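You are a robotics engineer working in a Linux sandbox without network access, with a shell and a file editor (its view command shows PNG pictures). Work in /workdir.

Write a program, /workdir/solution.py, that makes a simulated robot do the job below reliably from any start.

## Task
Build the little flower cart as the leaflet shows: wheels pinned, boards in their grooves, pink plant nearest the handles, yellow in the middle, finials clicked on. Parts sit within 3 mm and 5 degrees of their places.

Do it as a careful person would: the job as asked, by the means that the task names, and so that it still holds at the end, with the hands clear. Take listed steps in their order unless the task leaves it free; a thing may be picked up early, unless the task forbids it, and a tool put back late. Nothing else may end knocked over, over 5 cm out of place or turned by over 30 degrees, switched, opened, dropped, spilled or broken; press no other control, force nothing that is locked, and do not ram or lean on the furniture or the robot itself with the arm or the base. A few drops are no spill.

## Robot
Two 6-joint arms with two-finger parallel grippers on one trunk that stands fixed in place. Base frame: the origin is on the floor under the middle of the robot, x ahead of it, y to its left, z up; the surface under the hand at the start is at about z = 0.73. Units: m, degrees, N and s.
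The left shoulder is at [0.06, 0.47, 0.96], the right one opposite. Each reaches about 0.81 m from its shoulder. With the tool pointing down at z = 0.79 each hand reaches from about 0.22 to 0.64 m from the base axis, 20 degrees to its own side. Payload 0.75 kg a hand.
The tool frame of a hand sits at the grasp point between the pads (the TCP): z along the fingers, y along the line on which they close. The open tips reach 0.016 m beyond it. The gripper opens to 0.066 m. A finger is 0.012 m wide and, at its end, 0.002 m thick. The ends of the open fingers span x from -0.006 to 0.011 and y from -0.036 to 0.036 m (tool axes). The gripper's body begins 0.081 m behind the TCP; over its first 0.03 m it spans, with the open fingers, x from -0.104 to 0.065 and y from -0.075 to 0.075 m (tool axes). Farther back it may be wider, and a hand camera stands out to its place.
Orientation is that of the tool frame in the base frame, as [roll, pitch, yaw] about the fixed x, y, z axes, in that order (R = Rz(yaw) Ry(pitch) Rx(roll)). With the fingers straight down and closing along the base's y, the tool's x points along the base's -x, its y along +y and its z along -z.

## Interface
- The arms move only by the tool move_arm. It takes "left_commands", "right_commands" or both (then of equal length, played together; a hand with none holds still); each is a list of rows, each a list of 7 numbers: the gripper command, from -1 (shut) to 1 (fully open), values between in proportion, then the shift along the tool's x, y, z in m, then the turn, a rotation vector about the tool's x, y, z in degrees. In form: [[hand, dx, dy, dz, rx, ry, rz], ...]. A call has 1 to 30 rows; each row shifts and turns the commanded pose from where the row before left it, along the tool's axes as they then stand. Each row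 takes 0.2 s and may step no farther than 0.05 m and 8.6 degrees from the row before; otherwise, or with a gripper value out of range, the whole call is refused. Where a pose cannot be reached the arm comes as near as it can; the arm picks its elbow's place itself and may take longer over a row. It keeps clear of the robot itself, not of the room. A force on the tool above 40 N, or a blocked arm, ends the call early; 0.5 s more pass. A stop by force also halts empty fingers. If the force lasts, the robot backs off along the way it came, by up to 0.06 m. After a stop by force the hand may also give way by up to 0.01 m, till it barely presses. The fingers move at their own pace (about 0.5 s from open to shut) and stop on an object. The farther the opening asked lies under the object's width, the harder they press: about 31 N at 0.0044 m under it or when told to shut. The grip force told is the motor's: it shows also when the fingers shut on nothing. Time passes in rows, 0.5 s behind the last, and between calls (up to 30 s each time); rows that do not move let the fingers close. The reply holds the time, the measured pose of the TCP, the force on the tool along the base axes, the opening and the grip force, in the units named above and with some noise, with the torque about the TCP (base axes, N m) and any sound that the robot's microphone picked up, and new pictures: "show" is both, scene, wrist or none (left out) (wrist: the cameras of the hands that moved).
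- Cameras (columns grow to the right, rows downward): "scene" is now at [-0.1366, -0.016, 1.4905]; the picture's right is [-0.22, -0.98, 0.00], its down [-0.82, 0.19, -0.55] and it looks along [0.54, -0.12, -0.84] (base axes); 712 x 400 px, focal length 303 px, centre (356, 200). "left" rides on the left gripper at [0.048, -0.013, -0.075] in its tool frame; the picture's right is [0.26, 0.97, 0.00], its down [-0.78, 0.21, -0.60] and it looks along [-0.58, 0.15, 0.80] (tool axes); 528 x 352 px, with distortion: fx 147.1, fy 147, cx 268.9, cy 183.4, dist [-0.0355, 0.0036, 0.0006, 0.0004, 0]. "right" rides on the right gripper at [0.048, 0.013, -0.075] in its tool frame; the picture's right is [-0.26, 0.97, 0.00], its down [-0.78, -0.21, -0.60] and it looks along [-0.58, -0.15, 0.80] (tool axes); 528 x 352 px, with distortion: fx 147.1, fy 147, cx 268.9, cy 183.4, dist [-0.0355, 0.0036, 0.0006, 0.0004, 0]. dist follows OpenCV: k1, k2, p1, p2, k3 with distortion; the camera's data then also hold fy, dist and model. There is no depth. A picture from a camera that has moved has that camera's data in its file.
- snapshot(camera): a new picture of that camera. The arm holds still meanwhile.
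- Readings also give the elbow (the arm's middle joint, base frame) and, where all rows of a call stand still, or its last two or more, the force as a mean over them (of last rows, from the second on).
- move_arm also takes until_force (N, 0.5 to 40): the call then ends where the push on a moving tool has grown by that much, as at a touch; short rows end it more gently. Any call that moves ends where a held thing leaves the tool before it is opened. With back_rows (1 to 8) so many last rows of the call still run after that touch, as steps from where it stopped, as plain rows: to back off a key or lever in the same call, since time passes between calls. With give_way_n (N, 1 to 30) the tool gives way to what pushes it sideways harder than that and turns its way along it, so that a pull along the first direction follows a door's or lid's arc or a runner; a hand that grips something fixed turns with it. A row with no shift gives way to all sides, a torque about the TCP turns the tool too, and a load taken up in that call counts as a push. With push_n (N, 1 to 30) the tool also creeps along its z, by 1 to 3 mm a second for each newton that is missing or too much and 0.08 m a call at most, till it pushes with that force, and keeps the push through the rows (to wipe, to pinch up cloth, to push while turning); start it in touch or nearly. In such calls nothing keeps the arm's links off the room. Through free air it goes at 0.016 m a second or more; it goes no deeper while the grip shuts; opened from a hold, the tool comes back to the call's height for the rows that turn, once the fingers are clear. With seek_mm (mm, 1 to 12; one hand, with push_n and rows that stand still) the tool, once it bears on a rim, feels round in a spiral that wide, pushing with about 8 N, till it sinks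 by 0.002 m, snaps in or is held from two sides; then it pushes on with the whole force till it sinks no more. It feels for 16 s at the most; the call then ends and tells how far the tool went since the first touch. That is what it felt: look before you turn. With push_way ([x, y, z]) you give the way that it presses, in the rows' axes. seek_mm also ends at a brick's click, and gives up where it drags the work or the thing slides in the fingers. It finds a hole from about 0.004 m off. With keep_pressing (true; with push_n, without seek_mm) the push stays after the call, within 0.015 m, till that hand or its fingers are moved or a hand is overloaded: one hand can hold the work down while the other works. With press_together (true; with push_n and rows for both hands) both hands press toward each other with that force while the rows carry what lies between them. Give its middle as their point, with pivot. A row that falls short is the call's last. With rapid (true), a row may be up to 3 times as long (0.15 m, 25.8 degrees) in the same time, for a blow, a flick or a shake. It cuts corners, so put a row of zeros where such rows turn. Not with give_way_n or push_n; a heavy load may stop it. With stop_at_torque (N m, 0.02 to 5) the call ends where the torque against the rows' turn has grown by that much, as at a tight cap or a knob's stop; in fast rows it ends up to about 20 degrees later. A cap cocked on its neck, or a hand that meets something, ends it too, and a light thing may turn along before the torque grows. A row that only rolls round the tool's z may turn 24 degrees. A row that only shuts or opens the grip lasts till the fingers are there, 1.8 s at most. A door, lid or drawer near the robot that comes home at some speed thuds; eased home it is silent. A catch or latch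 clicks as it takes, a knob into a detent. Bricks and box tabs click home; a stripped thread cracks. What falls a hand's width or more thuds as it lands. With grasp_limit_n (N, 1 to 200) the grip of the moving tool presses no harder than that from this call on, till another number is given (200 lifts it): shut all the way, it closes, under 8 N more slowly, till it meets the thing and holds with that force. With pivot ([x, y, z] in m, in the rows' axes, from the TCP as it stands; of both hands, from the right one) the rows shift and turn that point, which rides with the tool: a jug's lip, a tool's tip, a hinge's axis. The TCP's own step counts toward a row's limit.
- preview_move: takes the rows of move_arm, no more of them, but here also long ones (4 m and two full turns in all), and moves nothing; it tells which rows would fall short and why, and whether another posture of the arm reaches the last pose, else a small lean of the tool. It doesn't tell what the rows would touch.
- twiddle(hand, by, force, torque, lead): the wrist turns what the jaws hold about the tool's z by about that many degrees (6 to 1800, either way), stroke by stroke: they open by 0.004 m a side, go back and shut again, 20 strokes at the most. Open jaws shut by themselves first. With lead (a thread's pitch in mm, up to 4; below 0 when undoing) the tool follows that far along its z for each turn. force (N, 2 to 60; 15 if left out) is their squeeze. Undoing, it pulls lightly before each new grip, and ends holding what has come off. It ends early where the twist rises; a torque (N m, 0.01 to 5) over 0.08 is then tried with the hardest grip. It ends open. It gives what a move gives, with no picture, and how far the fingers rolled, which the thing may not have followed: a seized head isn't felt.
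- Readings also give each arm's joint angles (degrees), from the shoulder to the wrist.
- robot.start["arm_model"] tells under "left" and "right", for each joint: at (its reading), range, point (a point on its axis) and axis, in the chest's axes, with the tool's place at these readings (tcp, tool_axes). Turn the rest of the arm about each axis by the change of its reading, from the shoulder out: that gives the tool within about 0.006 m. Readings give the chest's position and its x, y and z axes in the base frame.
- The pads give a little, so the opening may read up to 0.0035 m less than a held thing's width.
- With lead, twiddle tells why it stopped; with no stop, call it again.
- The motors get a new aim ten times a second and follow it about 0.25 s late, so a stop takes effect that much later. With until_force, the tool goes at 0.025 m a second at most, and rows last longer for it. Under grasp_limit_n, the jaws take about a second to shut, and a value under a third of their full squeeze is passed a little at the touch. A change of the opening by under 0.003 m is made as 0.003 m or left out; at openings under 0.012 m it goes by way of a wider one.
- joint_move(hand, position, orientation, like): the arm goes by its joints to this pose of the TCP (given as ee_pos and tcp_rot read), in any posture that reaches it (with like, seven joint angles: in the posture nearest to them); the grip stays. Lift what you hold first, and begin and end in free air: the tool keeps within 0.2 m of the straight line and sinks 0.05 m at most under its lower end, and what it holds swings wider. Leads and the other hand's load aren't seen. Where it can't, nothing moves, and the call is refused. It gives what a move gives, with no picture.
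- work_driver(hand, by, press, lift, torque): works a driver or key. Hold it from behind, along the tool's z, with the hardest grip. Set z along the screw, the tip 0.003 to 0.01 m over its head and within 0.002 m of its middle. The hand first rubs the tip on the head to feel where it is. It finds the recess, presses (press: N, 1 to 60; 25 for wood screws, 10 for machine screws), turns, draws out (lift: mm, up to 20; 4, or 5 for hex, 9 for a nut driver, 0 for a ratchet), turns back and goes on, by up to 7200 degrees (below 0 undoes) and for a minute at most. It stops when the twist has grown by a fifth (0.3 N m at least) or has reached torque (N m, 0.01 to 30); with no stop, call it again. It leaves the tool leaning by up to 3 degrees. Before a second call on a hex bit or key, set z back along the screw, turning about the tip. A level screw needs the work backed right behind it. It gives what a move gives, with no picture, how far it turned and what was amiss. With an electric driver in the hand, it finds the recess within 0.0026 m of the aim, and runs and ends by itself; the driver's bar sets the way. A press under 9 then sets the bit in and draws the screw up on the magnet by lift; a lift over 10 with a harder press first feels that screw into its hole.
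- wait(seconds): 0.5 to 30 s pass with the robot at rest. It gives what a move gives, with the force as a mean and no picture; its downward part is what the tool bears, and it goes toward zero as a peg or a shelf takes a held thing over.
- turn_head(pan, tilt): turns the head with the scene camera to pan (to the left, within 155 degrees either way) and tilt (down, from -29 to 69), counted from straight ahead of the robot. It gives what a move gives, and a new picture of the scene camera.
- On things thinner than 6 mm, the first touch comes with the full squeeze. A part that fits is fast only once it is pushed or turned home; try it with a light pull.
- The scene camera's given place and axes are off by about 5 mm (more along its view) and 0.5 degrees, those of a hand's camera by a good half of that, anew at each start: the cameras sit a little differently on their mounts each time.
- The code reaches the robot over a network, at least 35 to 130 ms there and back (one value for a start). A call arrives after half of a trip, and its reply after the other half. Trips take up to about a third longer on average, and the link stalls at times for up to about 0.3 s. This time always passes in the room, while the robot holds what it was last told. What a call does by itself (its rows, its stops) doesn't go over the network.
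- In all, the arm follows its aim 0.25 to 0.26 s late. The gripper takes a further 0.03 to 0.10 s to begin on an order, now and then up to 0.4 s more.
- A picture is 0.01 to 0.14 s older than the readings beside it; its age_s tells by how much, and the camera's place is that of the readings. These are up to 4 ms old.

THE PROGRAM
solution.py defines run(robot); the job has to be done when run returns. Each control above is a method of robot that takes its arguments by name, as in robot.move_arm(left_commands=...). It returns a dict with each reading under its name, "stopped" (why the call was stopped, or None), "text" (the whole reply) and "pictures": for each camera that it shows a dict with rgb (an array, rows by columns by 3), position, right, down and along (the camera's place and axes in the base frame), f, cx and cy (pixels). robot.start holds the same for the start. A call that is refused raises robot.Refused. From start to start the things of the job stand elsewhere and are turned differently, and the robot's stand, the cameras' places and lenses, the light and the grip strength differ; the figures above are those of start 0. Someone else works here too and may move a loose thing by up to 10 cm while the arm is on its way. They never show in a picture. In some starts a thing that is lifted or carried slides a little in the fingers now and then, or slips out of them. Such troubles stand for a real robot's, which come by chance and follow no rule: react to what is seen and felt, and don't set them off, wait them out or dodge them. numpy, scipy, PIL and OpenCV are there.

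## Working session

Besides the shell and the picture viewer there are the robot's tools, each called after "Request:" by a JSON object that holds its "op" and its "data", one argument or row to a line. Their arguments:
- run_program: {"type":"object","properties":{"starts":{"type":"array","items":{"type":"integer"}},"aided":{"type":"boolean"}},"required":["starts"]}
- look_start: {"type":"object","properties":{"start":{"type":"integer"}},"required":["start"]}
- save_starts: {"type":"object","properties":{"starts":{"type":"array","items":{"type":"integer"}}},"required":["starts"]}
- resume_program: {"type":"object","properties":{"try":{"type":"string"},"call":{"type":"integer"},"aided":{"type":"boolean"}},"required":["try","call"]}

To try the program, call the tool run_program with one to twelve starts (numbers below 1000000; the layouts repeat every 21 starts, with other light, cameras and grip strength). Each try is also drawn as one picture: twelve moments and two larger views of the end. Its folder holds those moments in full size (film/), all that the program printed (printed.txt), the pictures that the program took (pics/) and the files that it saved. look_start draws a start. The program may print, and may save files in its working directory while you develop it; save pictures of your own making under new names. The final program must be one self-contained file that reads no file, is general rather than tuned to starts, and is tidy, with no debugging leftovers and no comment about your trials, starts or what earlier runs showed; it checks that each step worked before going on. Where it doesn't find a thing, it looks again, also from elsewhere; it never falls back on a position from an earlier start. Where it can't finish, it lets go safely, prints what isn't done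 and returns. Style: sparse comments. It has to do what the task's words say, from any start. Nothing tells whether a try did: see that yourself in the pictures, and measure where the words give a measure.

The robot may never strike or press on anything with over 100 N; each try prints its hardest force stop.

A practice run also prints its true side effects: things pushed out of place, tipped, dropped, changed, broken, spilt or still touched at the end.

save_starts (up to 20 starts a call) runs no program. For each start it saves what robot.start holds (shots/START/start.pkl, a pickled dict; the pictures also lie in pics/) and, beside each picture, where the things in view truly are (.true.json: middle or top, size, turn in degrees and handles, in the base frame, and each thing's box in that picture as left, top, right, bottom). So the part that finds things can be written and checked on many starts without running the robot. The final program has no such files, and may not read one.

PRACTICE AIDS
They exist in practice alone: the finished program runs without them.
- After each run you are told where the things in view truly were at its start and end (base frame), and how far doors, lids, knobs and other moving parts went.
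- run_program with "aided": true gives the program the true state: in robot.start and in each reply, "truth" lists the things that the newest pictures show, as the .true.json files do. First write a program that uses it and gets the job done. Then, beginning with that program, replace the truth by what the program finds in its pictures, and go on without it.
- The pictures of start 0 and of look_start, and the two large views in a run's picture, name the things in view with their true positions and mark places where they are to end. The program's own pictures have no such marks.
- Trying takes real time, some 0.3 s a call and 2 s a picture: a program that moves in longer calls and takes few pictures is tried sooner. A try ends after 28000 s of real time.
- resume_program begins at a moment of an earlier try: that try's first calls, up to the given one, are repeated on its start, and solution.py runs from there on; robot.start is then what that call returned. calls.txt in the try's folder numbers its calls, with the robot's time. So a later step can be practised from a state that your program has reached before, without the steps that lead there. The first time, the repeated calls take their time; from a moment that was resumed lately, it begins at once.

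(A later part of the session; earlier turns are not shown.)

```bash
cd /workdir; cat dev/60_eyes.py; cat dev/55_plan.py
```

```text
# ---------------------------------------------------------------- finding and watching the parts

ON_TABLE = sigmas((10, 10, 0.1), (0.05, 0.05, 5))
RACKED = {'wheel rack': [(name, (x, y, z), R) for y in (-30, 30) for name, x, z, R in
                         (('wheel', -45, 52, rx(90)), ('pole', 65, 6, UPRIGHT), ('linch pin', 15, 27, UPRIGHT))],
          'board rack': [(name, (0, y, 25), UPRIGHT) for name, y in (('side board', -50), ('side board', 0), ('tail board', 50))]}


class Part(Thing):
    """A part of the kit. It is awry once it has fallen or slid, and may then lie or hang anyhow."""

    def __init__(self, world, name):
        self.kind, self.inspected, self.awry, self.last_seen = KINDS[name], False, False, None
        self.shunned = []
        super().__init__(world, name, self.kind.shape)

    def middle(self):
        return put(self.pose(), self.shape.centre)

    def held(self):
        return isinstance(self.parent, Arm)

    def lose(self):
        self.last_seen = self.middle() if self.found() else self.last_seen
        self.parent, self.T, self.inspected = None, None, False

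    def unsettle(self):
        if self.held():
            self.loosen(sigmas((3, 0.2, 3), (1, 9, 1)), PAD)
        elif self.awry and not self.parent:
            self.loosen(sigmas(4, 6), self.middle())
        else:
            self.loosen(sigmas(1, min(0.1 / self.shape.radius, 2.5)) if self.parent else ON_TABLE / 2.5)

    def level(self):
        """Takes it as standing flat on the table again."""
        d = np.r_[0, 0, TABLE - self.T[2, 3], cross(self.T[:3, 2], EZ)]
        self.set(None, nudged(self.T, d), ON_TABLE / 10)


class Eyes:
    def __init__(self, robot):
        self.robot, self.world = robot, World()
        world = self.world
        self.arms = [Arm(world, robot, side) for side in ('left', 'right')]
        self.head = Thing(world, 'scene')
        Thing(world, 'plinth', PLINTH, T=pose((0, 0, TABLE)))
        self.leaflet = Thing(world, 'leaflet', LEAFLET)
        self.racks = [Part(world, name) for name in RACKED]
        self.parts = [Part(world, name) for name in ('canopy', 'chassis', *(c + ' plant' for c in PLANTS), 'finial', 'finial')]
        (self.canopy, self.cart), self.slots = self.parts[:2], leaflet_steps()
        self.surveyed, self.chance = False, np.random.default_rng(0)
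        for rack in self.racks:
            for name, place, R in RACKED[rack.name]:
                self.parts.append(Part(world, name))
                self.parts[-1].set(rack, pose(np.multiply(place, MM), R), sigmas((0.7, 0.7, 0.3), 1))

    def other(self, arm):
        return self.arms[arm is self.arms[0]]

    def loose(self):
        return [p for p in self.racks + self.parts if p.parent is None]

    def group(self, part):
        """A part with the larger things that ride on it."""
        return [part] + [p for p in self.parts if p is not part and p.rides_on(part) and p.shape.radius > 0.03]

    def route(self, arm, posture, more=(), effort=1500):
        return None if posture is None else Room(arm, more=more).route(posture, arm.beads(), effort)

    def go(self, arm, posture, more=()):
        way = self.route(arm, posture, more)
        if way is None:
            raise Trouble(f'no free way for the {arm.side} arm')
        arm.follow(way)

    def park(self, arm, more=()):
        posture = arm.reach(pose(arm.shoulder * (1, 1.17, 1) + (0.24, 0, 0.09), ry(180)))
        if abs(posture - arm.posture()).max() > 5:
            self.go(arm, posture, more)
        arm.open_wide()

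    def park_both(self, more=()):
        for arm in sorted(self.arms, key=lambda arm: arm.load is not None):
            self.park(arm, more)

    def sight(self, arm=None):
        camera = arm.camera if arm else self.head
        if arm:
            arm.call('wait', seconds=0.5)
        view = View(self.robot.snapshot(camera=camera.name)['pictures'][camera.name])
        if camera.T is None:
            camera.set(None, view.told, sigmas(5, 0.5))
        return Sight(self.world, camera, view)

    def look(self, arm, *parts):
        """A picture from a hand. The fingers and the larger things in it set the camera's place right."""
        sight = self.sight(arm)
        if not arm.load:
            sight.fit(*arm.fingers)
        marks = [p for p in self.racks + self.parts
                 if p.found() and p.shape.radius > 0.03 and not any(map(p.rides_on, self.arms))]
        marks = marks and list(itertools.compress(marks, sight.trace(*marks).edges.seen > 6))
        if marks:
            sight.fit(*marks, doubting=[arm, *marks])
        for part in self.loose():
            if part in sight.amiss and part.shape.radius > 0.03:
                place = part.middle()
                self.find_anew(part, sight)
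                if np.linalg.norm(part.middle() - place) > 0.025 or sight.presence(part) < -0.2:
                    sight.moved.append(part)
        for part in parts:
            if part not in sight.found:
                sight.fit(part, doubting=[part])
            if part is self.canopy and part.parent is None and part in sight.found:
                self.count_stripes(sight)
        return sight

    def count_stripes(self, sight):
        """The canopy's stripes repeat, so it may be a stripe off. The match falls away where the model overruns an end."""
        canopy, matches = self.canopy, []
        places = [canopy.T @ pose(EX * 0.044 * k) for k in range(-2, 3)]
        for T in places:
            canopy.T = T
            matches.append(sight.trace(canopy).run(300).match)
        best = 1 + np.argmax(np.convolve(matches, (-1, 2.5, -1), 'valid') + (0, 0.05, 0))
        canopy.T = places[best]
        if best != 2:
            canopy.loosen(ON_TABLE)
            canopy.inspected = False
            sight.moved.append(canopy)

    def places(self, part, sight, near=None, room=0.002, least=0):
        """Where a picture may show a part, clear of other things, as (quality, middle, [(pose, doubt), ...]).

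        What is awry may lie on or against another thing.
        """
        others, points = [p for p in self.racks + self.parts if p.found() and p is not part], skin(part.shape, 0.008, 0)[:, :3]
        riders, places = [(p.shape, p.T) for p in self.parts if p.parent is part], []
        supports = [(p, height) for p, height in zip((*self.racks, self.cart), (0.027, 0.018, 0.06)) if part.awry and p in others]
        rests, close = [rest for rest in part.kind.rests if part.awry or rest.cost < FALLEN], sight.camera is not self.head
        apart = 0.05 if close and part is self.canopy else 0.012  # its stripes repeat
        for quality, T, rest in Search(sight).find([(part.shape, pose())] + riders, rests, near, least, supports):
            middle = put(T, part.shape.centre)
            if all(p.distance(middle) > (room if p.name != part.name else 0.004 if p.inspected and close else 0.01)
                   for p in others if p.name == part.name or not part.awry):
                gap = gaps([(p.shape, p.pose()) for p in others], put(T, points), 0).min() if part.awry else 1
                if gap < -0.01 or gap > 0.012 and rest.cost == PROPPED:
                    continue
                if all(np.linalg.norm(place[1] - middle) > apart for place in places):
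                    places.append((quality, middle, []))
                best, _, rivals = min(places, key=lambda place: np.linalg.norm(place[1] - middle))
                if not rivals or quality > best - 0.25 and close:
                    rivals.append((T, ON_TABLE + (gap < 0.012) * sigmas((0, 0, 8), (12, 12, 0))))
        return places

    def choose(self, part, sight, rivals):
        """Sets a part at that one of some (pose, doubt) which the edges bear out best; the first has an advantage."""
        def place(T, sigma):
            self.world.P = kept.copy()
            part.set(None, T, sigma)
            if part.shape.radius < 0.05:
                part.loosen(sigmas(0, (0, 0, 15)))
                sight.assume(part, 0.06)
            return sight.trace(*self.group(part))

        if part in (self.cart, *self.racks):
            rivals = [(T @ pose(R=R), sigma) for T, sigma in rivals for R in HALF]
        kept = self.world.P
        first, *scores = [place(*rival).run(1000).score if rivals[1:] else 0 for rival in rivals]
        place(*rivals[np.argmax([1.08 * first + 0.7, *scores])])

    def find(self, part, sight, near=None):
        """Searches a picture for a part on the table.

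        A small one needs more evidence if it lies beside something like it, or if its edges fade in the shade.
        """
        part.lose()
        close, small = sight.camera is not self.head, part.shape.radius < 0.03
        for quality, _, rivals in self.places(part, sight, near, 0.002 if close else 0.01)[:3]:
            self.choose(part, sight, rivals[:6])
            fits = bool(sight.fit(part))
            hidden, alike, dark = sight.around(part) if small else (0, 0, 0)
            least = (0.25 if fits else 0.7 if dark > 0.5 else np.inf) if close else (0.14 if fits else 0.25)
            distinct = alike < 0.1 or alike < 0.25 and close and fits and quality > 0.45
            if distinct and sight.presence(part) + quality > least:
                part.inspected = close and fits and hidden < 0.2
                self.world.strangers = [s for s in self.world.strangers if s.distance(part.middle()[None])[0] > 0.005]
                return True
        part.T = None
        return False

    def find_anew(self, part, sight):
        """Searches for a thing that seems to have shifted; it keeps its place unless another is found."""
        T = part.T
        if not self.find(part, sight):
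            part.set(None, T, ON_TABLE / 2)

    def glance(self):
        """Checks from the head that the loose things are where they were, and searches for the others."""
        sight = self.sight()
        for part in self.loose():
            if part.found():
                presence, fit = sight.presence(part), sight.trace(*self.group(part)).run(300)
                if presence < -0.1 or fit.seen > 40 and fit.match < 0.45 and presence < 0.4:
                    part.lose()
                elif fit.seen > 40 and fit.match < 0.3:
                    self.find_anew(part, sight)
        for part in self.loose():
            if not part.found():
                self.find(part, sight)
        return sight

    def overview(self):
        self.park_both()
        sight = self.glance()
        self.world.strangers = Search(sight).strangers()
        return sight

    def views(self, arm, target, near, far, room, cost):
        """Postures with a free view of a point: the best for each of eight sides."""
        tools, ways, distance = viewpoints(arm, target, near, far)
        cost = cost(ways) + arm.strain(tools) * 0.4 + distance / 0.03
        k = np.flatnonzero(cost < np.inf)
        if not len(k):
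            return []
        points = np.einsum('nij,mj->nmi', tools[k, :3], np.c_[OUTPOSTS, np.ones(len(OUTPOSTS))]).reshape(-1, 3)
        gap = np.minimum(gaps(room.bodies, points, 0), points[:, 2] - TABLE).reshape(len(k), -1).min(1)
        k = k[gap > 0.022]
        sides, balls, found = np.arctan2(ways[k, 1], ways[k, 0]) // (np.pi / 4), hand_beads(WIDEST), []
        for side in np.unique(sides):
            for i in sorted(k[sides == side], key=cost.take)[:25]:
                free = cast(room.bodies, target - ways[i] * distance[i], ways[i:i + 1])[0][0] > distance[i] - 0.03
                if free and room.clearance([arm.postures(tools[i])], balls) > 0.015:
                    found.append((cost[i], arm.postures(tools[i])))
                    break
        return sorted(found, key=lambda view: view[0])

    def peer(self, point, arms=None, near=0.14, side=np.zeros(3)):
        """A look at a point from above, or rather from one side, with the hand that gets there best; None if none does."""
        views = [(cost, i, posture) for i, arm in enumerate(self.arms) if arm in (arms or self.arms) and not arm.load
                 for cost, posture in self.views(arm, point, near, 0.3, Room(arm, alone=True),
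                                                 lambda ways: 6 * ways @ (EZ + side))]
        for _, i, posture in sorted(views, key=lambda view: view[0])[:3]:
            self.park(self.arms[1 - i])
            way = self.route(self.arms[i], posture)
            if way:
                self.arms[i].follow(way)
                self.arms[i].open_wide()
                return self.look(self.arms[i])
        return None

    def foresee(self, arm, posture, things, measure):
        """What a measure of doubt would come to after a picture of the things from this posture."""
        world, kept = self.world, (arm.q, arm.drift, self.world.P.copy(), None)
        arm.stands_at(chain(arm.shoulder, posture - arm.offsets)[2])
        for thing in things:
            Sight(world, arm.camera, arm.view).assume(thing)
        doubt = measure()
        arm.q, arm.drift, world.P, arm.known = kept
        return doubt

    def find_leaflet(self, sight):
        """It leans at the far side of the table. If it is not made out, it counts among the strangers."""
        self.leaflet.T, foot = None, Shape([box(WHITE, (0, 3), (-210, 210), (0, 60))])
        for _, T, _ in Search(sight).find([(foot, pose()), (LEAFLET, pose())], [Rest(UPRIGHT, 1)]):
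            if T[0, 3] > 0.68:
                self.leaflet.set(None, T, sigmas((15, 25, 0.1), (0.05, 2, 2)))
                sight.fit(self.leaflet)
                break

    def survey(self):
        self.park_both([(Shape([box(UNKNOWN, (200, 900), (-600, 600), (730, 900))]), pose())])
        self.robot.turn_head(pan=0, tilt=42)
        self.find_leaflet(self.overview())
        evidence = collections.Counter()
        for arm, rack in zip(self.arms, self.racks[::-1]):
            for thing, near in ((self.cart, 0.24), (rack, 0.2), (rack, 0.14)):
                sight = thing.found() and self.peer(thing.middle(), [arm], near)
                if sight:
                    self.shows(thing, sight, thing.middle())
                for part in self.racks + self.parts if sight else ():
                    if part.found() and (part in sight.found or part.parent in sight.found):
                        evidence[part] += sight.presence(part)
        for part, seen in evidence.items():
            part.inspected = seen > 0.3 and part.found()
            if part.parent and seen < -0.25:
                part.lose()
        for part in self.loose():
            with contextlib.suppress(Missing):
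                if not part.found():
                    self.inspect(part)
        self.surveyed = True

    def sits(self, part, holder, T, least=0.05):
        """Whether close looks show a part at T on a rack or on the cart."""
        part.set(holder, T, sigmas(1, 1.5))
        evidence = 0
        for side in (0 * EX, 0.7 * EY, -0.7 * EY):
            sight = self.peer(part.middle(), side=side)
< truncated lines 303-493 >
...learance([q], balls) > min(0.02, *(g - 0.002 + 0.08 * far(q, end) for end, g in zip(ends, gap)))
                       for _, q in sorted(enumerate(steps), key=lambda step: (step[0] * 0.618 + 0.5) % 1))

        trees = [[[end]] + [[end, q] for q in self.raised(end) if free(end, q)] for end in ends]
        pairs = sorted(itertools.product(*trees),
                       key=lambda pair: sum(map(far, pair[0] + pair[1][:0:-1], pair[0][1:] + pair[1][::-1])))
        for i in range(effort):
            for out, back in pairs:
                if free(out[-1], back[-1]):
                    way, postures = out + back[::-1], []
                    while len(way) > 1:
                        k = next(k for k in range(len(way) - 1, 0, -1) if k == 1 or free(way[0], way[k]))
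                        postures, way = postures + self.between(way[0], way[k]), way[k:]
                    return postures
            mine, others, pairs = trees[i % 2], trees[1 - i % 2], []
            twig = mine[int(len(mine) * rng.random() ** 0.6)]
            pull = (0, -10, 5, 0, 0, 0) + 0.2 * (ends[1 - i % 2] - twig[-1])
            q = np.clip(twig[-1] + rng.random() * (rng.normal(size=6) * (12, 12, 18, 20, 18, 30) + pull), LOWEST, HIGHEST)
            if chain(self.arm.shoulder, q)[1][3, 0] > 0.1 and free(twig[-1], q):
                mine.append(twig + [q])
                pairs = [(mine[-1], min(others, key=lambda other: far(other[-1], q)))[::1 - 2 * (i % 2)]]
        return None


# ---------------------------------------------------------------- ways to hold the parts

ROUGH = 5  # the least cost of a hold that is good only for moving a part about on the table


def pinch(point, closing, approach, depth):
    """The tool's pose with its fingertips `depth` mm beyond a point."""
    y, z = unit(closing), unit(approach)
    R = np.stack([cross(y, z), y, z], 1)
    return pose((np.array(point) + z * depth) * MM - R @ PAD, R)


class Grasp:
    """T is the tool's pose on the part. With skew, the fingers come at a slant and the part rights itself in them."""

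    def __init__(self, T, width, spare, cost=0.0, skew=0):
        self.held, self.width, self.opening, self.skew = T, width * MM, min(width + spare, 66) * MM, skew
        self.T = T @ pose(PAD) @ pose(R=rx(skew)) @ pose(-PAD)
        self.cost, self.rough = cost + (skew / 14) ** 2, cost >= ROUGH


class Kind:
    """A sort of part: how it can lie, its grasps, the turns that leave it the same, and the points that go in first."""

    def __init__(self, shape, rests, grasps=(), turns=(np.eye(3),), tips=()):
        self.shape, self.rests, self.grasps, self.tips = shape, rests, grasps, np.multiply(tips, MM)
        for g in grasps:
            points = put(inv(g.held), skin(shape, 0.008, 0)[:, :3])
            g.back = PAD[2] + 0.012 - points[np.linalg.norm(points[:, :2], axis=1) < 0.025, 2].min(initial=-0.012)
        self.turns, self.costs = np.array([pose(R=R) for R in turns]), np.array([g.cost for g in grasps])
        self.balanced = np.array([abs(put(g.held, PAD)[0]) < 0.06 for g in grasps], bool)
        self.fine = self.balanced & np.array([not g.rough for g in grasps], bool)
        taking, holding, self.backing = (np.reshape(poses, (-1, 1, 4, 4)) for poses in (
            [g.T for g in grasps], [g.held for g in grasps], [pose((0, 0, -g.back)) for g in grasps]))
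        self.taking, self.holding = self.turns @ taking, self.turns @ holding


def leaning(point, width, spare, depth, tilts, cost=0.0, skews=(0,), turned=np.eye(3), blind=0.25):
    """Pinches from above; `blind` is the cost of a tilt that puts the camera right over the part."""
    return [Grasp(pinch(point, turned @ EY, turned @ ry(tilt) @ -EZ, depth), width, spare,
                  cost + blind * max(1 - abs(tilt - 30) / 35, 0), skew) for tilt in tilts for skew in skews]


def end_on(low, high):
    return [Grasp(pinch((0, 0, (low + high) / 2), s * EZ, -EX, depth), high - low, 12, ROUGH + 2 - depth)
            for s in (1, -1) for depth in (2, 0)]


def lying(point, width, spare, angles, depth=0, tilts=(-41, -46, -52)):
    """Rough holds for a thing on its side, with the jaws at an angle to the line across it; flat ones reach farthest."""
    return [g for a in angles for flip in (0, 180)
            for g in leaning(point, width, spare, depth, tilts, ROUGH + 2 - depth, turned=rx(a + flip) @ ry(90))]


ROUND, HALF, UPRIGHT = [rz(a) for a in range(0, 360, 10)], [rz(0), rz(180)], np.eye(3)
TILTS = (0, 15, -15, 30, -30, 42, -42, 55, -55)
ANY_TILT = [*range(-64, 65, 8), *(s * tilt for tilt in range(72, 150, 10) for s in (1, -1))]
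SKEWS, STANDING = (0, 8, -8, 14, -14, 20, -20), [Rest(UPRIGHT, 360)]


def propped(tip, *angles):
    return [Rest(tip(angle), 360, PROPPED) for angle in angles]


def board_kind(shape, off_middle, near_end):
    """Held by its faces; one that lies flat is first taken by its edges."""
    grasps = [g for x in (0, off_middle, -off_middle)
              for g in leaning((x, 0, 12), 6, 18, 4, TILTS[:7], (x * MM / shape.high[0]) ** 2 * 2)]
    grasps += [g for s in (1, -1) for g in leaning((s * near_end, 0, 0), 38, 14, 1.2, TILTS[:5], 1, (0, 14, -14), rx(90))]
    rests = [Rest(rx(90), 180), Rest(UPRIGHT, 180, 15), *propped(rx, 30, 60), *propped(lambda a: ry(a) @ rx(90), 15)]
    return Kind(shape, rests, grasps, HALF + [R @ rx(180) for R in HALF], [(s * shape.high[0] / MM, 0, -19) for s in (-1, 1)])


KINDS = {
    'wheel rack': Kind(WHEEL_RACK, STANDING,
                       [g for a in (0, 180) for g in leaning((-30, 0, 22), 51, 5, 1, TILTS[:7], turned=rz(a))]
                       + [g for a in (0, 180) for x in (-26, -45, -64) for y in (-42.2, 42.2)
                          for g in leaning((x, y, 22), 15.5, 6, 1, TILTS[:7], 0.5, (0, 14, -14, 22, -22, 30, -30), rz(a))]),
    'board rack': Kind(BOARD_RACK, STANDING),
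    'chassis': Kind(CHASSIS, STANDING, [g for x in (-26.5, 26.5) for a in (90, -90)
                                        for g in leaning((x, 0, 60), 17, 18, 1, TILTS[:7], turned=rz(a))]),
    'wheel': Kind(WHEEL, [Rest(UPRIGHT, 1, 20), Rest(rx(90), 180), *propped(rx, 25, 45, 68)],
                  [Grasp(pinch((33, 0, 0), EZ, -EX, 2.5), 8, 18, skew=s) for s in SKEWS[:5]]
                  + leaning((0, 0, 9.5), 23, 15, 5, TILTS[:7], 9),
                  ROUND + [R @ rx(180) for R in ROUND], [(0, 0, -11), (0, 0, 11)]),
    'linch pin': Kind(PIN, [Rest(ry(90), 360), Rest(rx(180), 1, 30)],
                      leaning((0, 0, 9), 12, 10, 2, ANY_TILT, blind=2) + end_on(-18.5, 16.5)
                      + lying((0, 0, 8), 18.5, 10, (40, -40), 2, (37, -37, 50, -50))
                      + lying((0, 0, 8), 18.5, 10, (40, -40)) + lying((0, 0, 8), 12, 10, (0,)),
                      ROUND, [(0, 0, -19)]),
    'side board': board_kind(SIDE_BOARD, 25, 45),
    'tail board': board_kind(TAIL_BOARD, 20, 28),
    'pole': Kind(POLE, [Rest(UPRIGHT, 1, 20), Rest(ry(90), 360), *propped(ry, 35, 65, 115)],
                 leaning((0, 0, 110), 10, 18, 4, TILTS) + leaning((0, 0, 80), 10, 14, 2, ANY_TILT, 1)
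                 + [g for z in (15, 45, 120) for g in leaning((0, 0, z), 10, 10, 2, (90, 65, 115, -90, -65, -115), ROUGH)],
                 ROUND, [(0, 0, 0)]),
    'canopy': Kind(CANOPY, [Rest(UPRIGHT, 180), Rest(rx(180), 180, FALLEN), Rest(rx(144), 360, FALLEN)],
                   [g for x in (0, 25, -25, 45, -45) for g in leaning((x, 0, 43), 18, 20, 1.5, TILTS[:7], (x / 50) ** 2, SKEWS)]
                   + [g for x in (65, -65, 95, -95) for g in leaning((x, 0, 43), 18, 16, 1, TILTS[:5], 0, (20, -20, 26, -26))]
                   + [g for y in (54, -54) for g in leaning((0, y, 8), 3, 17, 2, TILTS[3:7], ROUGH, turned=rx(180))],
                   HALF, [(-109, 0, 33), (109, 0, 33)]),
    'finial': Kind(FINIAL, [Rest(ry(81), 360), Rest(UPRIGHT, 1), Rest(rx(180), 1, FALLEN)],
                   leaning((0, 0, 3), 18, 12, 3, ANY_TILT) + end_on(-12, 12)
                   + lying((0, 0, 3), 19, 14, (0, 25, -25), 1) + lying((0, 0, -1), 24.5, 10, (50, -50), 1), ROUND, [(0, 0, -12)]),
    **{name + ' plant': Kind(shape, [Rest(UPRIGHT, 1), Rest(ry(90), 360, 12)],
                             leaning((0, 0, 38), 46, 20, 2, (*TILTS, 68, -68, 85, -85, 110, -110), blind=5), ROUND, [(0, 0, 0)])
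       for name, shape in PLANTS.items()}}


class Slot:
    """A part's place on the chassis (mm). It goes in against the direction `out`, by `depth` from the first touch,
    and finds its way in from `play` off; on its way there it keeps `clear` above that. It is home within `slack`,
    and may be let go from as high as `drop`."""

    def __init__(self, name, place, depth, play, clear=12, R=UPRIGHT, out=EZ, slack=1.8, drop=3.5):
        self.name, self.T, self.out = name, pose(np.multiply(place, MM), R), out
        self.depth, self.play, self.clear, self.slack, self.drop = np.multiply((depth, play, clear, slack, drop), MM)
        self.part, self.redone = None, 0

    def filled(self):
        return self.part is not None and self.part.parent is not None and not self.part.held()


def leaflet_steps():
    sides = (-1, 1)
    return [*(Slot('wheel', (40, s * 62.2, 39), 40.8, 3, 8, rx(90), s * EY, 0.8, 1.3) for s in sides[::-1]),
            *(Slot('linch pin', (40, s * 80.8, 45), 19, 0.5, drop=7) for s in sides),
            Slot('tail board', (-90, 0, 75), 34, 0.4, R=rz(90)),
            *(Slot('side board', (0, s * 42, 75), 34, 0.4) for s in sides),
            *(Slot(name + ' plant', (x, 0, 56), 8, 1.8, 45) for name, x in zip(PLANTS, (-53, 0, 53))),
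            *(Slot('pole', (s * 109, 0, 56), 24, 1.5, 30) for s in sides),
            Slot('canopy', (0, 0, 153), 24, 1.8),
            *(Slot('finial', (s * 109, 0, 214), 8, 1.4, slack=2.8) for s in sides)]


# ---------------------------------------------------------------- choosing arm and grasp

DRAGGED = EZ * MM


class Site:
    """A pose at which a part is taken or put; `out` is the shift that takes it clear of there.

    A hold far off the middle will do only where the part is dragged. The giver is the arm that holds it out.
    Coming at a part in a way that has failed more than once costs extra.
    """

    def __init__(self, part, T, out, taking=False, slot=None, giver=None):
        self.part, self.T, self.out, self.slot, self.giver = part, T, out, slot, giver
        self.grips, self.costs, self.checked = part.kind.taking if taking else part.kind.holding, {}, set()
        self.shunned = part.shunned if taking else []

    def stops(self, g, turn):
        """The tool's poses at the part, backed off from it, and with the part taken clear."""
        tools = self.T @ self.grips[g, turn]
        return np.array([tools, tools @ self.part.kind.backing[g, 0], pose(self.out) @ tools])

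    def cost(self, arm):
        """For each grasp and turn; what the hand would hit counts only once it is checked."""
        if arm not in self.costs:
            self.costs[arm] = np.full(self.grips.shape[:2], np.inf)
            kind, free = self.part.kind, arm is not self.giver and arm.load in (None, self.part)
            apt = kind.fine if self.slot else kind.balanced | (self.out is DRAGGED)
            down = np.nonzero((self.grips[..., :3, 2] @ self.T[2, :3] < -0.35) & apt[:, None] & free)
            stops = self.stops(*down)
            failures = sum((stops[0, :, :3, :3] * R).sum((1, 2)) > 2.6 for R in self.shunned)
            self.costs[arm][down] = arm.strain(stops).mean(0) + 3 * np.clip(failures - 1, 0, 3)
        return self.costs[arm]

    def check(self, arm, g, turn):
        if (arm, g, turn) in self.checked:
            return True
        self.checked.add((arm, g, turn))
        part, grasp = self.part, self.part.kind.grasps[g]
        at, backed, lifted = arm.postures(self.stops(g, turn))
        itself = [(t.shape, self.T @ inv(part.pose()) @ t.pose()) for t in arm.world.solids()
                  if t.rides_on(part) and (t is not part or t.shape not in (CHASSIS, WHEEL) and self.out is not DRAGGED)]
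        if self.giver:
            itself += self.giver.bodies(self.T @ inv(part.T))
        gap = min(Room(arm, [part], itself, True).clearance(np.linspace(at, backed, 3), hand_beads(grasp.opening)),
                  Room(arm, [part], (), True).clearance(np.linspace(at, lifted, 4)[1:], hand_beads(grasp.width)))
        self.costs[arm][g, turn] += np.inf if gap < -0.001 else (max(0.004 - gap, 0) / 0.003) ** 2
        return False


class InHand(Site):
    def __init__(self, arm):
        self.part, self.holder = arm.load, arm

    def cost(self, arm):
        return np.array([[0 if arm is self.holder and g is arm.grasp else np.inf] for g in self.part.kind.grasps])

    def check(self, arm, g, turn):
        return True


class Move:
    """The cheapest way for an arm to bring a part from one site to another."""

    def __init__(self, arm, source, target):
        self.arm, self.source, self.target, self.part = arm, source, target, source.part
        kind, tables = self.part.kind, (source.cost(arm), target.cost(arm))
        costs = kind.costs + tables[0].min(1) + tables[1].min(1)
        self.g = costs.argmin()
        self.cost, self.grasp, self.picks = costs[self.g], kind.grasps[self.g], [t[self.g].argmin() for t in tables]
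        self.turns = kind.turns[self.picks]

    def checked(self):
        return all(site.check(self.arm, self.g, turn) for site, turn in zip((self.source, self.target), self.picks))


def cheapest(arms, routes, limit=40):
    """The moves of the best among routes (extra cost, [(source, target), ...]), or None."""
    heap = sorted((extra, i) for i, (extra, _) in enumerate(routes))
    while heap:
        bound, i = heapq.heappop(heap)
        moves = [min((Move(arm, *leg) for arm in arms), key=lambda m: m.cost) for leg in routes[i][1]]
        cost = routes[i][0] + sum(m.cost for m in moves)
        if cost <= bound + 1e-9 and all(m.checked() for m in moves):
            return moves
        if cost < limit:
            heapq.heappush(heap, (cost, i))
    return None


def viewpoints(arm, target, near, far):
    """Poses of the tool whose camera shows a point past the fingers, with the directions of view and the distances."""
    rng, n = np.random.default_rng(2), 10000
    R = Rotation.from_euler('ZYZ', rng.random((n, 3)) * (360, 75, 360) + (0, 105, 0), degrees=True).as_matrix()
    down, distance = rng.uniform(5, 62, n) * DEG, rng.uniform(near, far, n)
    ray = unit(np.c_[-np.sin(down), rng.uniform(-0.6, 0.6, n) * down, np.cos(down)])
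    fingers = [(shape, pose((0, s * WIDEST / 2, 0))) for s, shape in zip((-1, 1), FINGERS)]
    past = np.min([gaps(fingers, arm.mount[:3, 3] + ray * d, 0.14 * d) for d in (0.05, 0.07, 0.09, 0.105)], 0) > 0
    tools = np.tile(np.eye(4), (n, 1, 1))
    tools[:, :3, :3] = R
    tools[:, :3, 3] = target - np.einsum('nij,nj->ni', R, arm.mount[:3, 3] + ray * distance[:, None])
    return tools[past], np.einsum('nij,nj->ni', R, ray)[past], distance[past]
```

```bash
cd /workdir; sed -n 288,452p dev/70_job.py
```

```text
        other = other or self.head
        kept, other.T = other.T, T
        source = self.source(part)
        moves = cheapest(self.arms, [(0, [(source, source)])], 10 + 2 * part.kind.costs.max())
        other.T = kept
        return moves[0].cost if moves else 99

    def clear_way(self, part):
        """Helps the hands get at a part: sets aside a small thing, or drags a large one. Returns whether it did."""
        options, rack = [(self.access(part) - 4.5, None)], self.racks[0]
        if options[0][0] < 1:
            return False
        keep_free = self.reserved() + [(Shape([Ball(UNKNOWN, (0, 0, 0), 120)]), pose(part.middle()))]
        on_top = part.parent is None and put(part.T, part.shape.hull)[:, 2].min() > TABLE + 0.012
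        for other in self.parts + [rack]:
            if not other.found() or np.linalg.norm(other.middle() - part.middle()) > other.shape.radius + 0.12:
                continue
            if other is not part and other.shape.radius < 0.06 and other.parent in (None, rack):
                options.append((self.access(part, other), functools.partial(self.set_aside, other, keep_free)))
            elif other in (rack, self.canopy, self.cart) and other.parent is None and not on_top:
                for cost, goal in sorted(self.tugs(other, part), key=lambda tug: tug[0]):
                    bound = min(option[0] for option in options)
                    cost += self.access(part, other, goal) if cost < bound else 0
                    if cost < bound and cheapest(self.arms, self.drag(other, goal)):
                        options.append((cost, functools.partial(self.tug, other, goal, part)))
        action = min(options, key=lambda option: option[0])[1]
        if action:
            action()
            part.inspected &= not part.awry
        return bool(action)

    def put_rack_back(self):
        self.inspect(self.racks[0])
        self.tug(self.racks[0], shifted(self.racks[0].T, -self.tugged))
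        self.checked = False

    def fill(self, slot):
        self.glance()
        self.inspect(self.cart)
        slot.part, self.clicked = None, False
        for _ in range(8):
            fixed = [s.part for s in self.slots if s.filled() and (s is not self.slots[3] or slot is not self.slots[2])]
            parts = [p for p in self.parts if p.name == slot.name and p not in fixed]
            parts = [p for p in parts if p.held()] or [p for p in parts if p.rides_on(self.cart)] or parts
            for part in parts:
                self.inspect(part)
            part = parts[0]
            if not part.held():
                part = min(parts, key=self.access)
                if self.clear_way(part):
                    continue
            moves = cheapest(self.arms, self.routes(parts, slot))
            if not moves and part.name not in HANDED:
                self.set_aside(part, self.reserved())
                continue
            move = moves[0] if moves else self.hand_over(part, slot)
            goal = self.carry(move)
            if move.target.slot:
                return Fitting(self, move.arm, move.target.slot, move.turns[1]).run()
            self.set_down(move.arm, goal)
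        raise Trouble(f'no good hold on the {slot.name}')

    def straddle(self, arm, finial):
        """Sets the slightly parted fingertips on a finial, with the bulk of the hand turned away from the other one."""
        def tool(R, height):
            return pose(finial.pose()[:3, 3] + EZ * (0.0095 + height), R) @ pose(-PAD)

        outward = unit(finial.pose()[:2, 3] - self.canopy.pose()[:2, 3])
        R = min((R @ ry(180) for R in ROUND), key=lambda R: arm.strain(tool(R, 0.03)) + 3 * max(R[:2, 0] @ outward, 0))
        arm.jaws(0.013)
        self.go(arm, arm.reach(tool(R, 0.03)))
        for height in (0.01, 0.002):
            self.cart.loosen(ON_TABLE / 10)
            sight = self.look(arm, finial)
            if self.canopy not in sight.found or finial not in sight.found and sight.presence(finial) < 0:
                raise Trouble('a finial is not where it was')
            arm.glide(tool(R, height))
        return arm.reach(tool(R, 0))

    def click_finials(self):
        """Presses the finials till they snap. The rear one is held down meanwhile, or the cart would tip."""
        slots = self.slots[-2:]
        arms = sorted(self.arms, key=lambda arm: np.linalg.norm(slots[0].part.middle() - arm.shoulder))
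        postures = [self.straddle(arm, slot.part) for arm, slot in zip(arms, slots)]
        for arm, posture, slot in zip(arms, postures, slots):
            snaps = self.world.snaps
            for newtons in range(3, 30, 3):
                if slot is slots[1] and 0.7 * newtons > holding:
                    holding += 3
                    arms[0].press(postures[0], holding)
                arm.press(posture, newtons)
                arm.call('wait', seconds=0.5)
                if self.world.snaps > snaps:
                    break
            if slot is slots[0]:
                holding = newtons
        for arm, posture in zip(arms[::-1], postures[::-1]):
            with contextlib.suppress(Halted):
                arm.press(posture, 0)
            with contextlib.suppress(Halted):
                arm.jaws(0.03)
            arm.glide(shifted(arm.tool(posture), EZ * 0.03), free=False)
        if self.world.snaps < len(slots):
            raise Trouble('a finial has not clicked')
        self.clicked = True

    def check(self):
        """Looks at the finished cart from both sides; a part that is plainly missing is fitted anew.

        The plants are in the shade by now, and were seen in place before.
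        """
        evidence = np.zeros(len(self.slots))
        for side in self.cart.pose()[:3, 1] * [[1], [-1]]:
            sight = self.peer(put(self.cart.pose(), (0.02, 0, 0.08)), near=0.2, side=1.2 * side)
            if not sight or not any(part.rides_on(self.cart) for part in sight.found):
                self.cart.inspected = False
                raise Trouble('the cart is not where it was')
            evidence += [sight.presence(slot.part) for slot in self.slots]
        for slot in itertools.compress(self.slots, evidence < -0.2):
            if 'plant' not in slot.name and not self.sits(slot.part, slot.part.parent, slot.part.T, -0.3):
                raise Trouble(f'a {slot.name} has come off')
        self.park_both()
        self.checked = True

    def astray(self):
        """Whether the cart has to be brought to its station, and can still be held by its tray."""
        if self.station is None or not self.cart.found():
            return True
        off = offset(self.station, self.cart.pose())
        return (np.linalg.norm(off[:2]) > 0.03 or abs(off[5]) > 15 * DEG) and not self.slots[7].filled()

    def undone(self):
        """What is left to do, in order, as (words, action)."""
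        if not self.surveyed:
            yield 'finding the parts', self.survey
        if self.astray():
            yield 'bringing the chassis within reach', self.bring_cart
        for slot in self.slots:
            if not slot.filled():
                yield f'fitting a {slot.name}', functools.partial(self.fill, slot)
        if not self.clicked:
            yield 'clicking the finials on', self.click_finials
        if np.linalg.norm(self.tugged) > 0.03:
            yield 'putting the wheel rack back', self.put_rack_back
        if not self.checked:
            yield 'the last check', self.check

    def recover(self):
        """Takes the hands away from the work and finds out how things stand."""
        for arm in self.arms:
            arm.call('wait', seconds=1)
            with contextlib.suppress(Trouble):
                if arm.load:
                    arm.check_hold()
            if arm.load is self.cart:
                T = self.cart.pose()
                self.set_down(arm, pose((*T[:2, 3], TABLE), rz(heading(T[:3, 0]))))
            if arm.pose()[2, 3] < TABLE + 0.27 and Room(arm).clearance([arm.posture()], arm.beads()) < 0.004:
                with contextlib.suppress(Trouble):
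                    arm.glide(shifted(arm.pose(), EZ * 0.03) if arm.load else arm.pose() @ pose((0, 0, -0.03)), free=False)
        for arm in self.arms:
            arm.mishaps += 1
            if arm.load and (arm.load.awry or arm.mishaps > 2):
                arm.load.awry = True
                arm.load.set(arm, inv(arm.grasp.held), sigmas(1, 1), PAD)
```

```bash
cd /workdir; cat dev/65_fit.py; sed -n 298,400p dev/60_eyes.py
```

```text
# ---------------------------------------------------------------- putting a part into its place

class Fitting:
    """Brings the part that an arm holds into its slot. Places are told as shifts of the part's tips from home."""

    def __init__(self, job, arm, slot, spin):
        self.job, self.arm, self.slot, self.part, self.cart = job, arm, slot, arm.load, job.cart
        self.base = job.canopy if slot.name == 'finial' else job.cart
        self.home = slot.T @ spin
        if self.base is not job.cart:
            self.home = pose((np.sign(self.base.T[0, 0] * slot.T[0, 3]) * 0.109, 0, 0.061), self.base.T[:3, :3].T) @ spin
        self.out, self.tips, self.cameras = slot.out, put(self.home, self.part.kind.tips), [arm]
        self.shifts = self.locate()

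    def locate(self):
        return put(inv(self.base.pose()) @ self.part.pose(), self.part.kind.tips) - self.tips

    def across(self, shifts):
        return np.linalg.norm(shifts - (shifts @ self.out)[..., None] * self.out, axis=-1)

    def tool(self, shifts):
        shifts, span, middle = np.broadcast_to(shifts, self.tips.shape), self.tips[-1] - self.tips[0], self.tips.mean(0)
        d = np.r_[shifts.mean(0), cross(span, shifts[-1] - shifts[0]) / max(span @ span, 1e-9)]
        return self.base.pose() @ nudged(pose(middle), d) @ pose(-middle) @ self.home @ inv(self.part.T)

    def doubt(self):
        T, spread, out = self.part.pose(), self.part.doubt(self.base), self.base.pose()[:3, :3] @ self.out
        tips = [(np.eye(3) - 0.6 * np.outer(out, out)) @ carried(T, pose(p))[:3] for p in put(T, self.part.kind.tips)]
        return np.sqrt(np.mean([np.trace(M @ spread @ M.T) for M in tips]))

    def watch(self):
        """Brings the free hand to where its camera tells most."""
        job, arm, other = self.job, self.arm, self.job.other(self.arm)
        tools = [self.tool(self.out * h) for h in (self.slot.depth, 0)] + [self.tool(0) @ pose((0, 0, -arm.grasp.back))]
        moving = [body for T in tools for body in arm.bodies(T)]
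        target = put(self.base.pose(), self.tips.mean(0) + self.out * (self.slot.depth + 0.008))
        views = job.views(other, target, 0.1, 0.3, Room(other, more=moving), lambda ways: -2 * ways[:, 2])
        rated = [(job.foresee(other, q, (self.base, self.part), self.doubt) / 0.0001 + cost / 6, i)
                 for i, (cost, q) in enumerate(views)]
        for rating, i in sorted(rated):
            helps = rating - views[i][0] / 6 < 0.85 * self.doubt() / 0.0001
            way = helps and job.route(other, views[i][1], moving, 60)
            if way:
                other.follow(way)
                self.cameras.append(other)
                return

    def measure(self, touched=False):
        """Looks at the part and the cart. A touch may have shifted or tipped the cart and turned the part in the fingers."""
        self.arm.check_hold()
        self.cart.loosen(sigmas((2.5, 2.5, 0.5), (1.5, 0.7, 1.2)) if touched else ON_TABLE / 20)
        if touched:
            self.part.loosen(sigmas((0.5, 0.05, 0.5), (0.5, 2, 0.5)), PAD)
        seen, group = False, self.job.group(self.cart)
        for arm in self.cameras:
            sight = self.job.sight(arm)
            seen |= bool(sight.fit(*group, doubting=[self.cart]))
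            if not sight.fit(self.part, doubting=[self.part]) and self.part in sight.amiss:
                sight.fit(self.part, doubting=[self.part] * 4)
        self.shifts = self.locate()
        if touched:
            self.cart.level()
        if not seen and self.height() > self.slot.drop:
            self.cart.inspected = False
            raise Trouble('the cart is not where it was')

    def gates(self):
        """For each stage of the way in: the tips' shifts at the first touch, and the tips that touch."""
        mouth = np.tile(self.out * self.slot.depth, (len(self.tips), 1))
        if 'board' not in self.slot.name:
            return [(mouth, np.ones(len(mouth), bool))]
        along, lead = unit(self.tips[1] - self.tips[0]), 0.008 * self.out
        return [(mouth + 0.001 * along + [0 * lead, lead], np.array([True, False])),
                (mouth - 0.0004 * along - [lead, 0 * lead], np.array([False, True]))]

    def entries(self, mouth, leading):
        """Taps the leading tips at the opening, farther and farther off the aim; yields whenever they go in."""
        arm, slot = self.arm, self.slot
        for attempt in range(24):
            aside = rz(137.5 * attempt)[:2, 0] * slot.play * 0.6 * np.sqrt(attempt % 12)
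            goal = mouth + np.outer(leading, frame(self.out)[:, :2] @ aside)
            arm.glide(self.tool(goal + self.out * 0.004))
            if attempt % 4 == 3:
                self.part.unsettle()
            self.measure()
            for again in range(6):
                for height in (0.004, 0.0027, 0.0014)[again == 0:]:
                    arm.glide(self.tool(goal + self.out * height))
                if self.across(self.locate() - goal)[leading].max() < max(slot.play / 2.5, 0.0003) * (1 + again / 4):
                    break
            for height in (-0.001, -0.004):
                arm.glide(self.tool(goal + self.out * height), free=False)
            self.measure(True)
            beyond = (self.shifts - mouth)[leading]
            if (beyond @ self.out).max() < -0.002 and self.across(beyond).max() < 0.004:
                yield
                self.part.unsettle()
        self.part.awry = True
        raise Trouble(f'the {slot.name} does not go in')

    def height(self):
        return (self.shifts @ self.out).max()

    def push_home(self):
        """Whether the part goes all the way in, or so far that it drops home when let go."""
        wheel, heights = self.slot.name == 'wheel', [np.inf, np.inf, self.height()]
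        while heights[-1] > self.slot.slack:
            if len(heights) > 10 or heights[-3] - heights[-1] < 0.001 and not wheel:
                return heights[-1] < self.slot.drop
            self.arm.glide(self.tool(self.out * max(heights[-1] - 0.022, -0.0007 if wheel else 0.0004)), 0.005, False)
            self.measure(True)
            heights.append(self.height())
            if self.across(self.shifts).max() > 0.0045:  # gone down beside the opening
                self.arm.glide(self.tool(self.shifts + self.out * (self.slot.depth + 0.004 - heights[-1])), 0.005, False)
                return False
        return True

    def seat(self):
        """Takes the part to be in its slot: a wheel stays where it is on the axle, the others drop home."""
        axial = (self.shifts @ self.out).mean() if self.slot.name == 'wheel' else 0
        self.part.set(self.base, shifted(self.home, self.out * axial), sigmas(0.6, min(0.003 / self.part.shape.radius ** 2, 2)))
        return self.part.T

    def proud(self):
        return (self.locate() @ self.out).max() > self.slot.slack + 0.0009

    def release(self):
        job, part, slot, seated = self.job, self.part, self.slot, self.seat()
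        slot.part, part.last_seen = part, part.middle()
        job.let_go(self.arm)
        self.cart.loosen(ON_TABLE / 5)
        evidence = sum(job.look(arm, part).presence(part) for arm in self.cameras)
        job.park(job.other(self.arm))
        if (evidence < 0.15 or self.proud()) and not job.sits(part, self.base, seated):
            raise Trouble(f'the {slot.name} has not stayed in its place')
        if self.proud() and slot.redone < 2:
            slot.part, slot.redone = None, slot.redone + 1
            raise Trouble(f'the {slot.name} is not home')

    def run(self):
        self.part.loosen(sigmas((1, 0.05, 1), (0.3, 3, 0.3)), PAD)
        self.cart.loosen(ON_TABLE / 5)
        for rider in self.job.group(self.cart)[1:]:
            rider.loosen(sigmas(0.3, 0.2))
        self.job.look(self.arm, self.part)
        if self.doubt() > self.slot.play / 2.5:
            self.watch()
        self.measure()
        try:
            *first, last = (self.entries(*gate) for gate in self.gates())
            for entries in first:
                next(entries)
            if not any(self.push_home() for _ in itertools.islice(last, 4)):
                self.part.awry = True
                raise Trouble(f'the {self.slot.name} sticks')
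        except Trouble:
            with contextlib.suppress(Trouble):
                if self.arm.load:
                    self.arm.check_hold()
                    self.arm.glide(self.tool(self.out * (self.slot.depth + self.slot.clear)), 0.005, False)
            if not self.arm.load and self.height() < self.slot.depth:
                self.seat()
            raise
        self.release()
        """Whether close looks show a part at T on a rack or on the cart."""
        part.set(holder, T, sigmas(1, 1.5))
        evidence = 0
        for side in (0 * EX, 0.7 * EY, -0.7 * EY):
            sight = self.peer(part.middle(), side=side)
            if sight:
                if part not in sight.found and part.shape.radius > 0.03:
                    sight.fit(part, doubting=[part])
                belied = part in sight.amiss and part not in sight.found
                evidence += min(sight.presence(part), -0.15 if belied else 1)
            if abs(evidence) > 0.3:
                break
        part.inspected = evidence > least
        if not part.inspected:
            part.parent = part.T = None
        return part.inspected

    def shows(self, part, sight, place):
        """Whether a close picture shows a part on the table near a place."""
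        if part not in sight.found or sight.presence(part) < 0.3:
            return self.find(part, sight, place)
        if part in (self.cart, *self.racks):
            self.choose(part, sight, [(part.T, ON_TABLE / 4)])
            sight.fit(*self.group(part))
        part.inspected = True
        return True

    def aslant(self, slope):
        return slope * rz(self.chance.uniform(0, 360))[:, 0]

    def borne_out(self, part, sight):
        """Whether a part that is awry, and may be propped up anyhow, looks right from another side too."""
        for _ in range(3 * (part.awry and part.shape.radius > 0.03)):
            place = part.middle()
            side = rz(110) @ unit((sight.eye() - place) * (1, 1, 0))
            sight = self.peer(place, near=0.13 + part.shape.radius * 0.6, side=0.7 * side)
            if not sight or (part in sight.found or sight.fit(part, doubting=[part])) and sight.presence(part) > 0.35:
                break
            if not self.find(part, sight, place):
                return False
        return True

    def lies(self, part, place):
        """Whether close looks show a part on the table near a place."""
        for slope in (0.1, 0.5):
            sight = self.peer(place, near=0.13 + part.shape.radius * 0.6, side=self.aslant(slope))
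            if sight and self.shows(part, sight, place) and part.inspected:
                return self.borne_out(part, sight)
        part.inspected = bool(sight) and part.found()
        return part.inspected

    def stowed(self, part):
        """Whether a missing part is in a free place of its rack, or in its slot if it was last seen there."""
        places = [(rack, pose(np.multiply(place, MM), R))
                  for rack in self.racks for name, place, R in RACKED[rack.name] if name == part.name]
        if self.cart.found() and part.last_seen is not None:
            places += [(self.cart, slot.T) for slot in self.slots if slot.name == part.name
                       and np.linalg.norm(put(self.cart.pose(), slot.T[:3, 3]) - part.last_seen) < 0.03 + part.shape.radius]
        for holder, T in places:
            self.inspect(holder)
            taken = any(p.found() and p.name == part.name and np.linalg.norm((p.pose() - holder.pose() @ T)[:3, 3]) < 0.015
                        for p in self.parts)
            if not taken and self.sits(part, holder, T):
                return True
        return False

    def inspect(self, part):
        """Makes sure of a part from close by; searches for it if it is not there."""
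        if part.held():
            return
        if part.parent:
            self.inspect(part.parent)
        if part.found() and (part.inspected or
                             (self.sits(part, part.parent, part.T) if part.parent else self.lies(part, part.middle()))):
            return
        hint = part.last_seen
        for attempt in range(2):
            sight = self.overview()
            if part.found() and self.lies(part, part.middle()):
                return
            part.lose()
            part.last_seen = hint
            if not attempt and hint is not None and self.stowed(part):
                return
        leads = [middle[:2] for _, middle, _ in self.places(part, sight, room=-0.003, least=-0.15)]
        places = lattice((0.3, 0.48, 0.66), (-0.2, -0.4, 0, 0.2, 0.4, 0.56))
        if hint is not None:
            leads, places = [hint[:2], *leads], sorted(places, key=lambda place: np.linalg.norm(place - hint[:2]))
        for place in [*leads[:5], *places]:
            sight = self.peer(np.r_[place, TABLE + 0.01], near=0.18, side=self.aslant(0.25))
            if sight and self.find(part, sight):
                if self.borne_out(part, sight) if part.inspected else self.lies(part, part.middle()):
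                    return
            part.lose()
        part.last_seen = hint
        if not self.stowed(part):
            raise Missing(f'the {part.name} is not to be seen')
```

```bash
cd /workdir; sed -n 1,95p dev/55_plan.py; cat runs/051_start150/printed.txt; sed -n 1570,1615p runs/051_start150/calls.txt | cut -c1-200
```

```text
# ---------------------------------------------------------------- keeping clear of things

def beads(xs, ys, zs, r):
    """Balls (x, y, z, r) that line the faces of a box given in mm."""
    grids = [np.linspace(lo + r, hi - r, int((hi - lo - 2 * r) / (1.6 * r)) + 2) for lo, hi in (xs, ys, zs)]
    points = np.array(list(itertools.product(*grids)))
    skin = ((points == points.min(0)) | (points == points.max(0))).any(1)
    return np.c_[points[skin], np.full(skin.sum(), r + 5)] * MM


def skin(shape, step, r):
    points = np.r_[shape.hull, shape.outline(EX, step)[0], shape.outline(EY, step)[0]]
    points = points[np.unique(np.round(points / step * 2), axis=0, return_index=True)[1]]
    return np.c_[points, np.full(len(points), r)]


def finger_beads(shape):
    tip = skin(Shape(shape.solids[:1]), 0.005, 0)
    tip[:, 3] = 0.001 + 0.05 * (PAD[2] - tip[:, 2])
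    return np.r_[tip, skin(Shape([Block(BLACK, (-40, -24, 27, *ys), (-81, -24, 27, *ys)) for ys in
                                  [np.sign(shape.centre[1]) * np.array([6, 27])]]), 0.012, 0.005)]


FINGER_BEADS = [finger_beads(shape) for shape in FINGERS]
PALM_BEADS = np.concatenate([beads(*sides, 11) for sides in PALM_BOXES] + [[(0, 0, z * MM, 0.046) for z in (-135, -165, -195)]])
OUTPOSTS = np.array([(3, -33, 16), (3, 33, 16), (0, -58, -45), (0, 58, -45), (0, -75, -90), (0, 75, -90), (-104, 0, -110),
                     (-70, 0, -135), (65, 0, -85), (-42, 0, -200), (42, 0, -200), (0, -42, -200), (0, 42, -200)]) * MM


def hand_beads(gap, load=None):
    """Balls that cover a hand opened so far, and its load (shape, pose in the tool)."""
    balls = [PALM_BEADS] + [b + (0, s * gap / 2, 0, 0) for s, b in zip((-1, 1), FINGER_BEADS)]
    if load:
        balls.append(skin(load[0], max(0.006, load[0].radius / 12), 0.001))
        balls[-1][:, :3] = put(load[1], balls[-1][:, :3])
    return np.concatenate(balls)


def gaps(bodies, points, radii):
    """The distance (up to 3 cm) from each ball to the bodies."""
    least = np.full(len(points), 0.03) + radii
    low, high = points.min(0) - least.max(), points.max(0) + least.max()
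    for shape, T in bodies:
        centre = put(T, shape.centre)
        if np.linalg.norm(centre - np.clip(centre, low, high)) < shape.radius:
            local = put(inv(T), points)
            k = np.flatnonzero(np.maximum(shape.low - local, local - shape.high).max(1) < least)
            least[k] = np.minimum(least[k], shape.distance(local[k]))
    return least - radii


class Room:
    """What one arm has to keep clear of. The other arm gets a wider berth, or the robot refuses to move."""

    def __init__(self, arm, without=(), more=(), alone=False):
        self.arm, world = arm, arm.world
        without = [arm, *without, *(world.arms if alone else ())]
        self.bodies = [(t.shape, t.pose()) for t in world.solids() if not any(map(t.rides_on, without))]
        self.bodies += [*more, *((shape, pose()) for shape in (BEYOND, *world.strangers)), *(() if alone else world.links(arm))]
        self.limbs = [body for body in self.bodies if body[0] in (PALM, LINK, *FINGERS)]

    def clearance(self, postures, balls):
        points, radii = [], []
        for q in postures:
            _, places, T = chain(self.arm.shoulder, q)
            points += [put(T, balls[:, :3]), np.linspace(places[2], places[3], 8)]
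            radii += [balls[:, 3], np.full(8, 0.05)]
        points, radii = np.concatenate(points), np.concatenate(radii)
        return min((points[:, 2] - radii).min() - TABLE, gaps(self.bodies, points, radii).min(),
                   gaps(self.limbs, points, radii + self.arm.world.berth).min())

    def between(self, a, b):
        n = int(max(np.linalg.norm((b - a) * LEVER) / 0.02, abs(b - a).max() / 6.5)) + 1
        return list(np.linspace(a, b, n + 1)[1:])

    def raised(self, q):
        """Postures like q with the hand backed off, higher up or drawn in."""
        _, places, T = chain(self.arm.shoulder, q)
        inward = unit((self.arm.shoulder - places[3]) * (1, 1, 0))
        shifts = [EZ * up + inward * back
                  for up, back in ((0.05, 0), (0.05, 0.03), (0.11, 0.03), (0.11, 0.09), (0.18, 0.08), (0.22, 0.18))]
        for by in shifts + [-0.05 * T[:3, 2], 0.08 * inward]:
            p = solve(self.arm.shoulder, shifted(T, by))
            if p[2] > LOWEST[2] - 5:
                yield np.clip(np.r_[p[:3], q[3:] if abs(p[3] - q[3]) > 40 else p[3:]], LOWEST - 5, HIGHEST + LEEWAY)

    def route(self, goal, balls, effort):
        """Postures from here to the goal that keep well clear, or None. Trees are grown from both ends till they meet."""
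        ends, rng = (self.arm.posture(), goal), np.random.default_rng(0)
        gap = [self.clearance([q], balls) for q in ends]

        def far(a, b):
            return np.linalg.norm((a - b) * LEVER)
Trouble with fitting a wheel: right arm: stopped (right hand): the held thing left the tool; the commanded pose is now the measured one
Trouble with fitting a canopy: the cart is not where it was
Trouble with fitting a canopy: left arm: it found no way there; nothing moved
Trouble with fitting a canopy: left arm: stopped (left hand): the held thing left the tool; the commanded pose is now the measured one
Trouble with bringing the chassis within reach: the chassis is not to be seen
Not done: bringing the chassis within reach, fitting a canopy, fitting a finial, fitting a finial, clicking the finials on, putting the wheel rack back, the last check
1570 2193.5 s wait
1571 2200.3 s move_arm
1572 2205.4 s move_arm
1573 2206.3 s joint_move
1574 2213.1 s move_arm
1575 2218.7 s move_arm
1576 2219.6 s joint_move
1577 2219.7 s snapshot
1578 2220.3 s snapshot
1579 2227.7 s move_arm
1580 2232.7 s move_arm
1581 2233.6 s joint_move
1582 2234.8 s wait
1583 2234.9 s snapshot
1584 2242.9 s move_arm
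1585 2246.8 s move_arm
1586 2248.6 s wait
1587 2250.2 s wait
1588 2257.3 s move_arm
1589 2262.3 s move_arm
1590 2263.2 s joint_move
1591 2266.2 s move_arm
1592 2271.7 s move_arm
1593 2274.2 s joint_move
1594 2274.4 s snapshot
1595 2277.1 s snapshot
1596 2284.3 s move_arm
1597 2289.7 s move_arm
1598 2290.6 s joint_move
1599 2291.7 s wait
1600 2291.9 s snapshot
1601 2300.3 s move_arm
1602 2303.6 s move_arm
1603 2305.5 s wait
1604 2307.1 s wait
1605 2308.0 s joint_move
1606 2315.0 s move_arm
1607 2319.9 s move_arm
1608 2320.8 s joint_move
1609 2322.7 s move_arm
1610 2323.6 s joint_move
1611 2325.3 s joint_move
1612 2326.9 s wait
1613 2328.6 s wait
1614 2329.6 s joint_move
1615 2336.3 s move_arm
```

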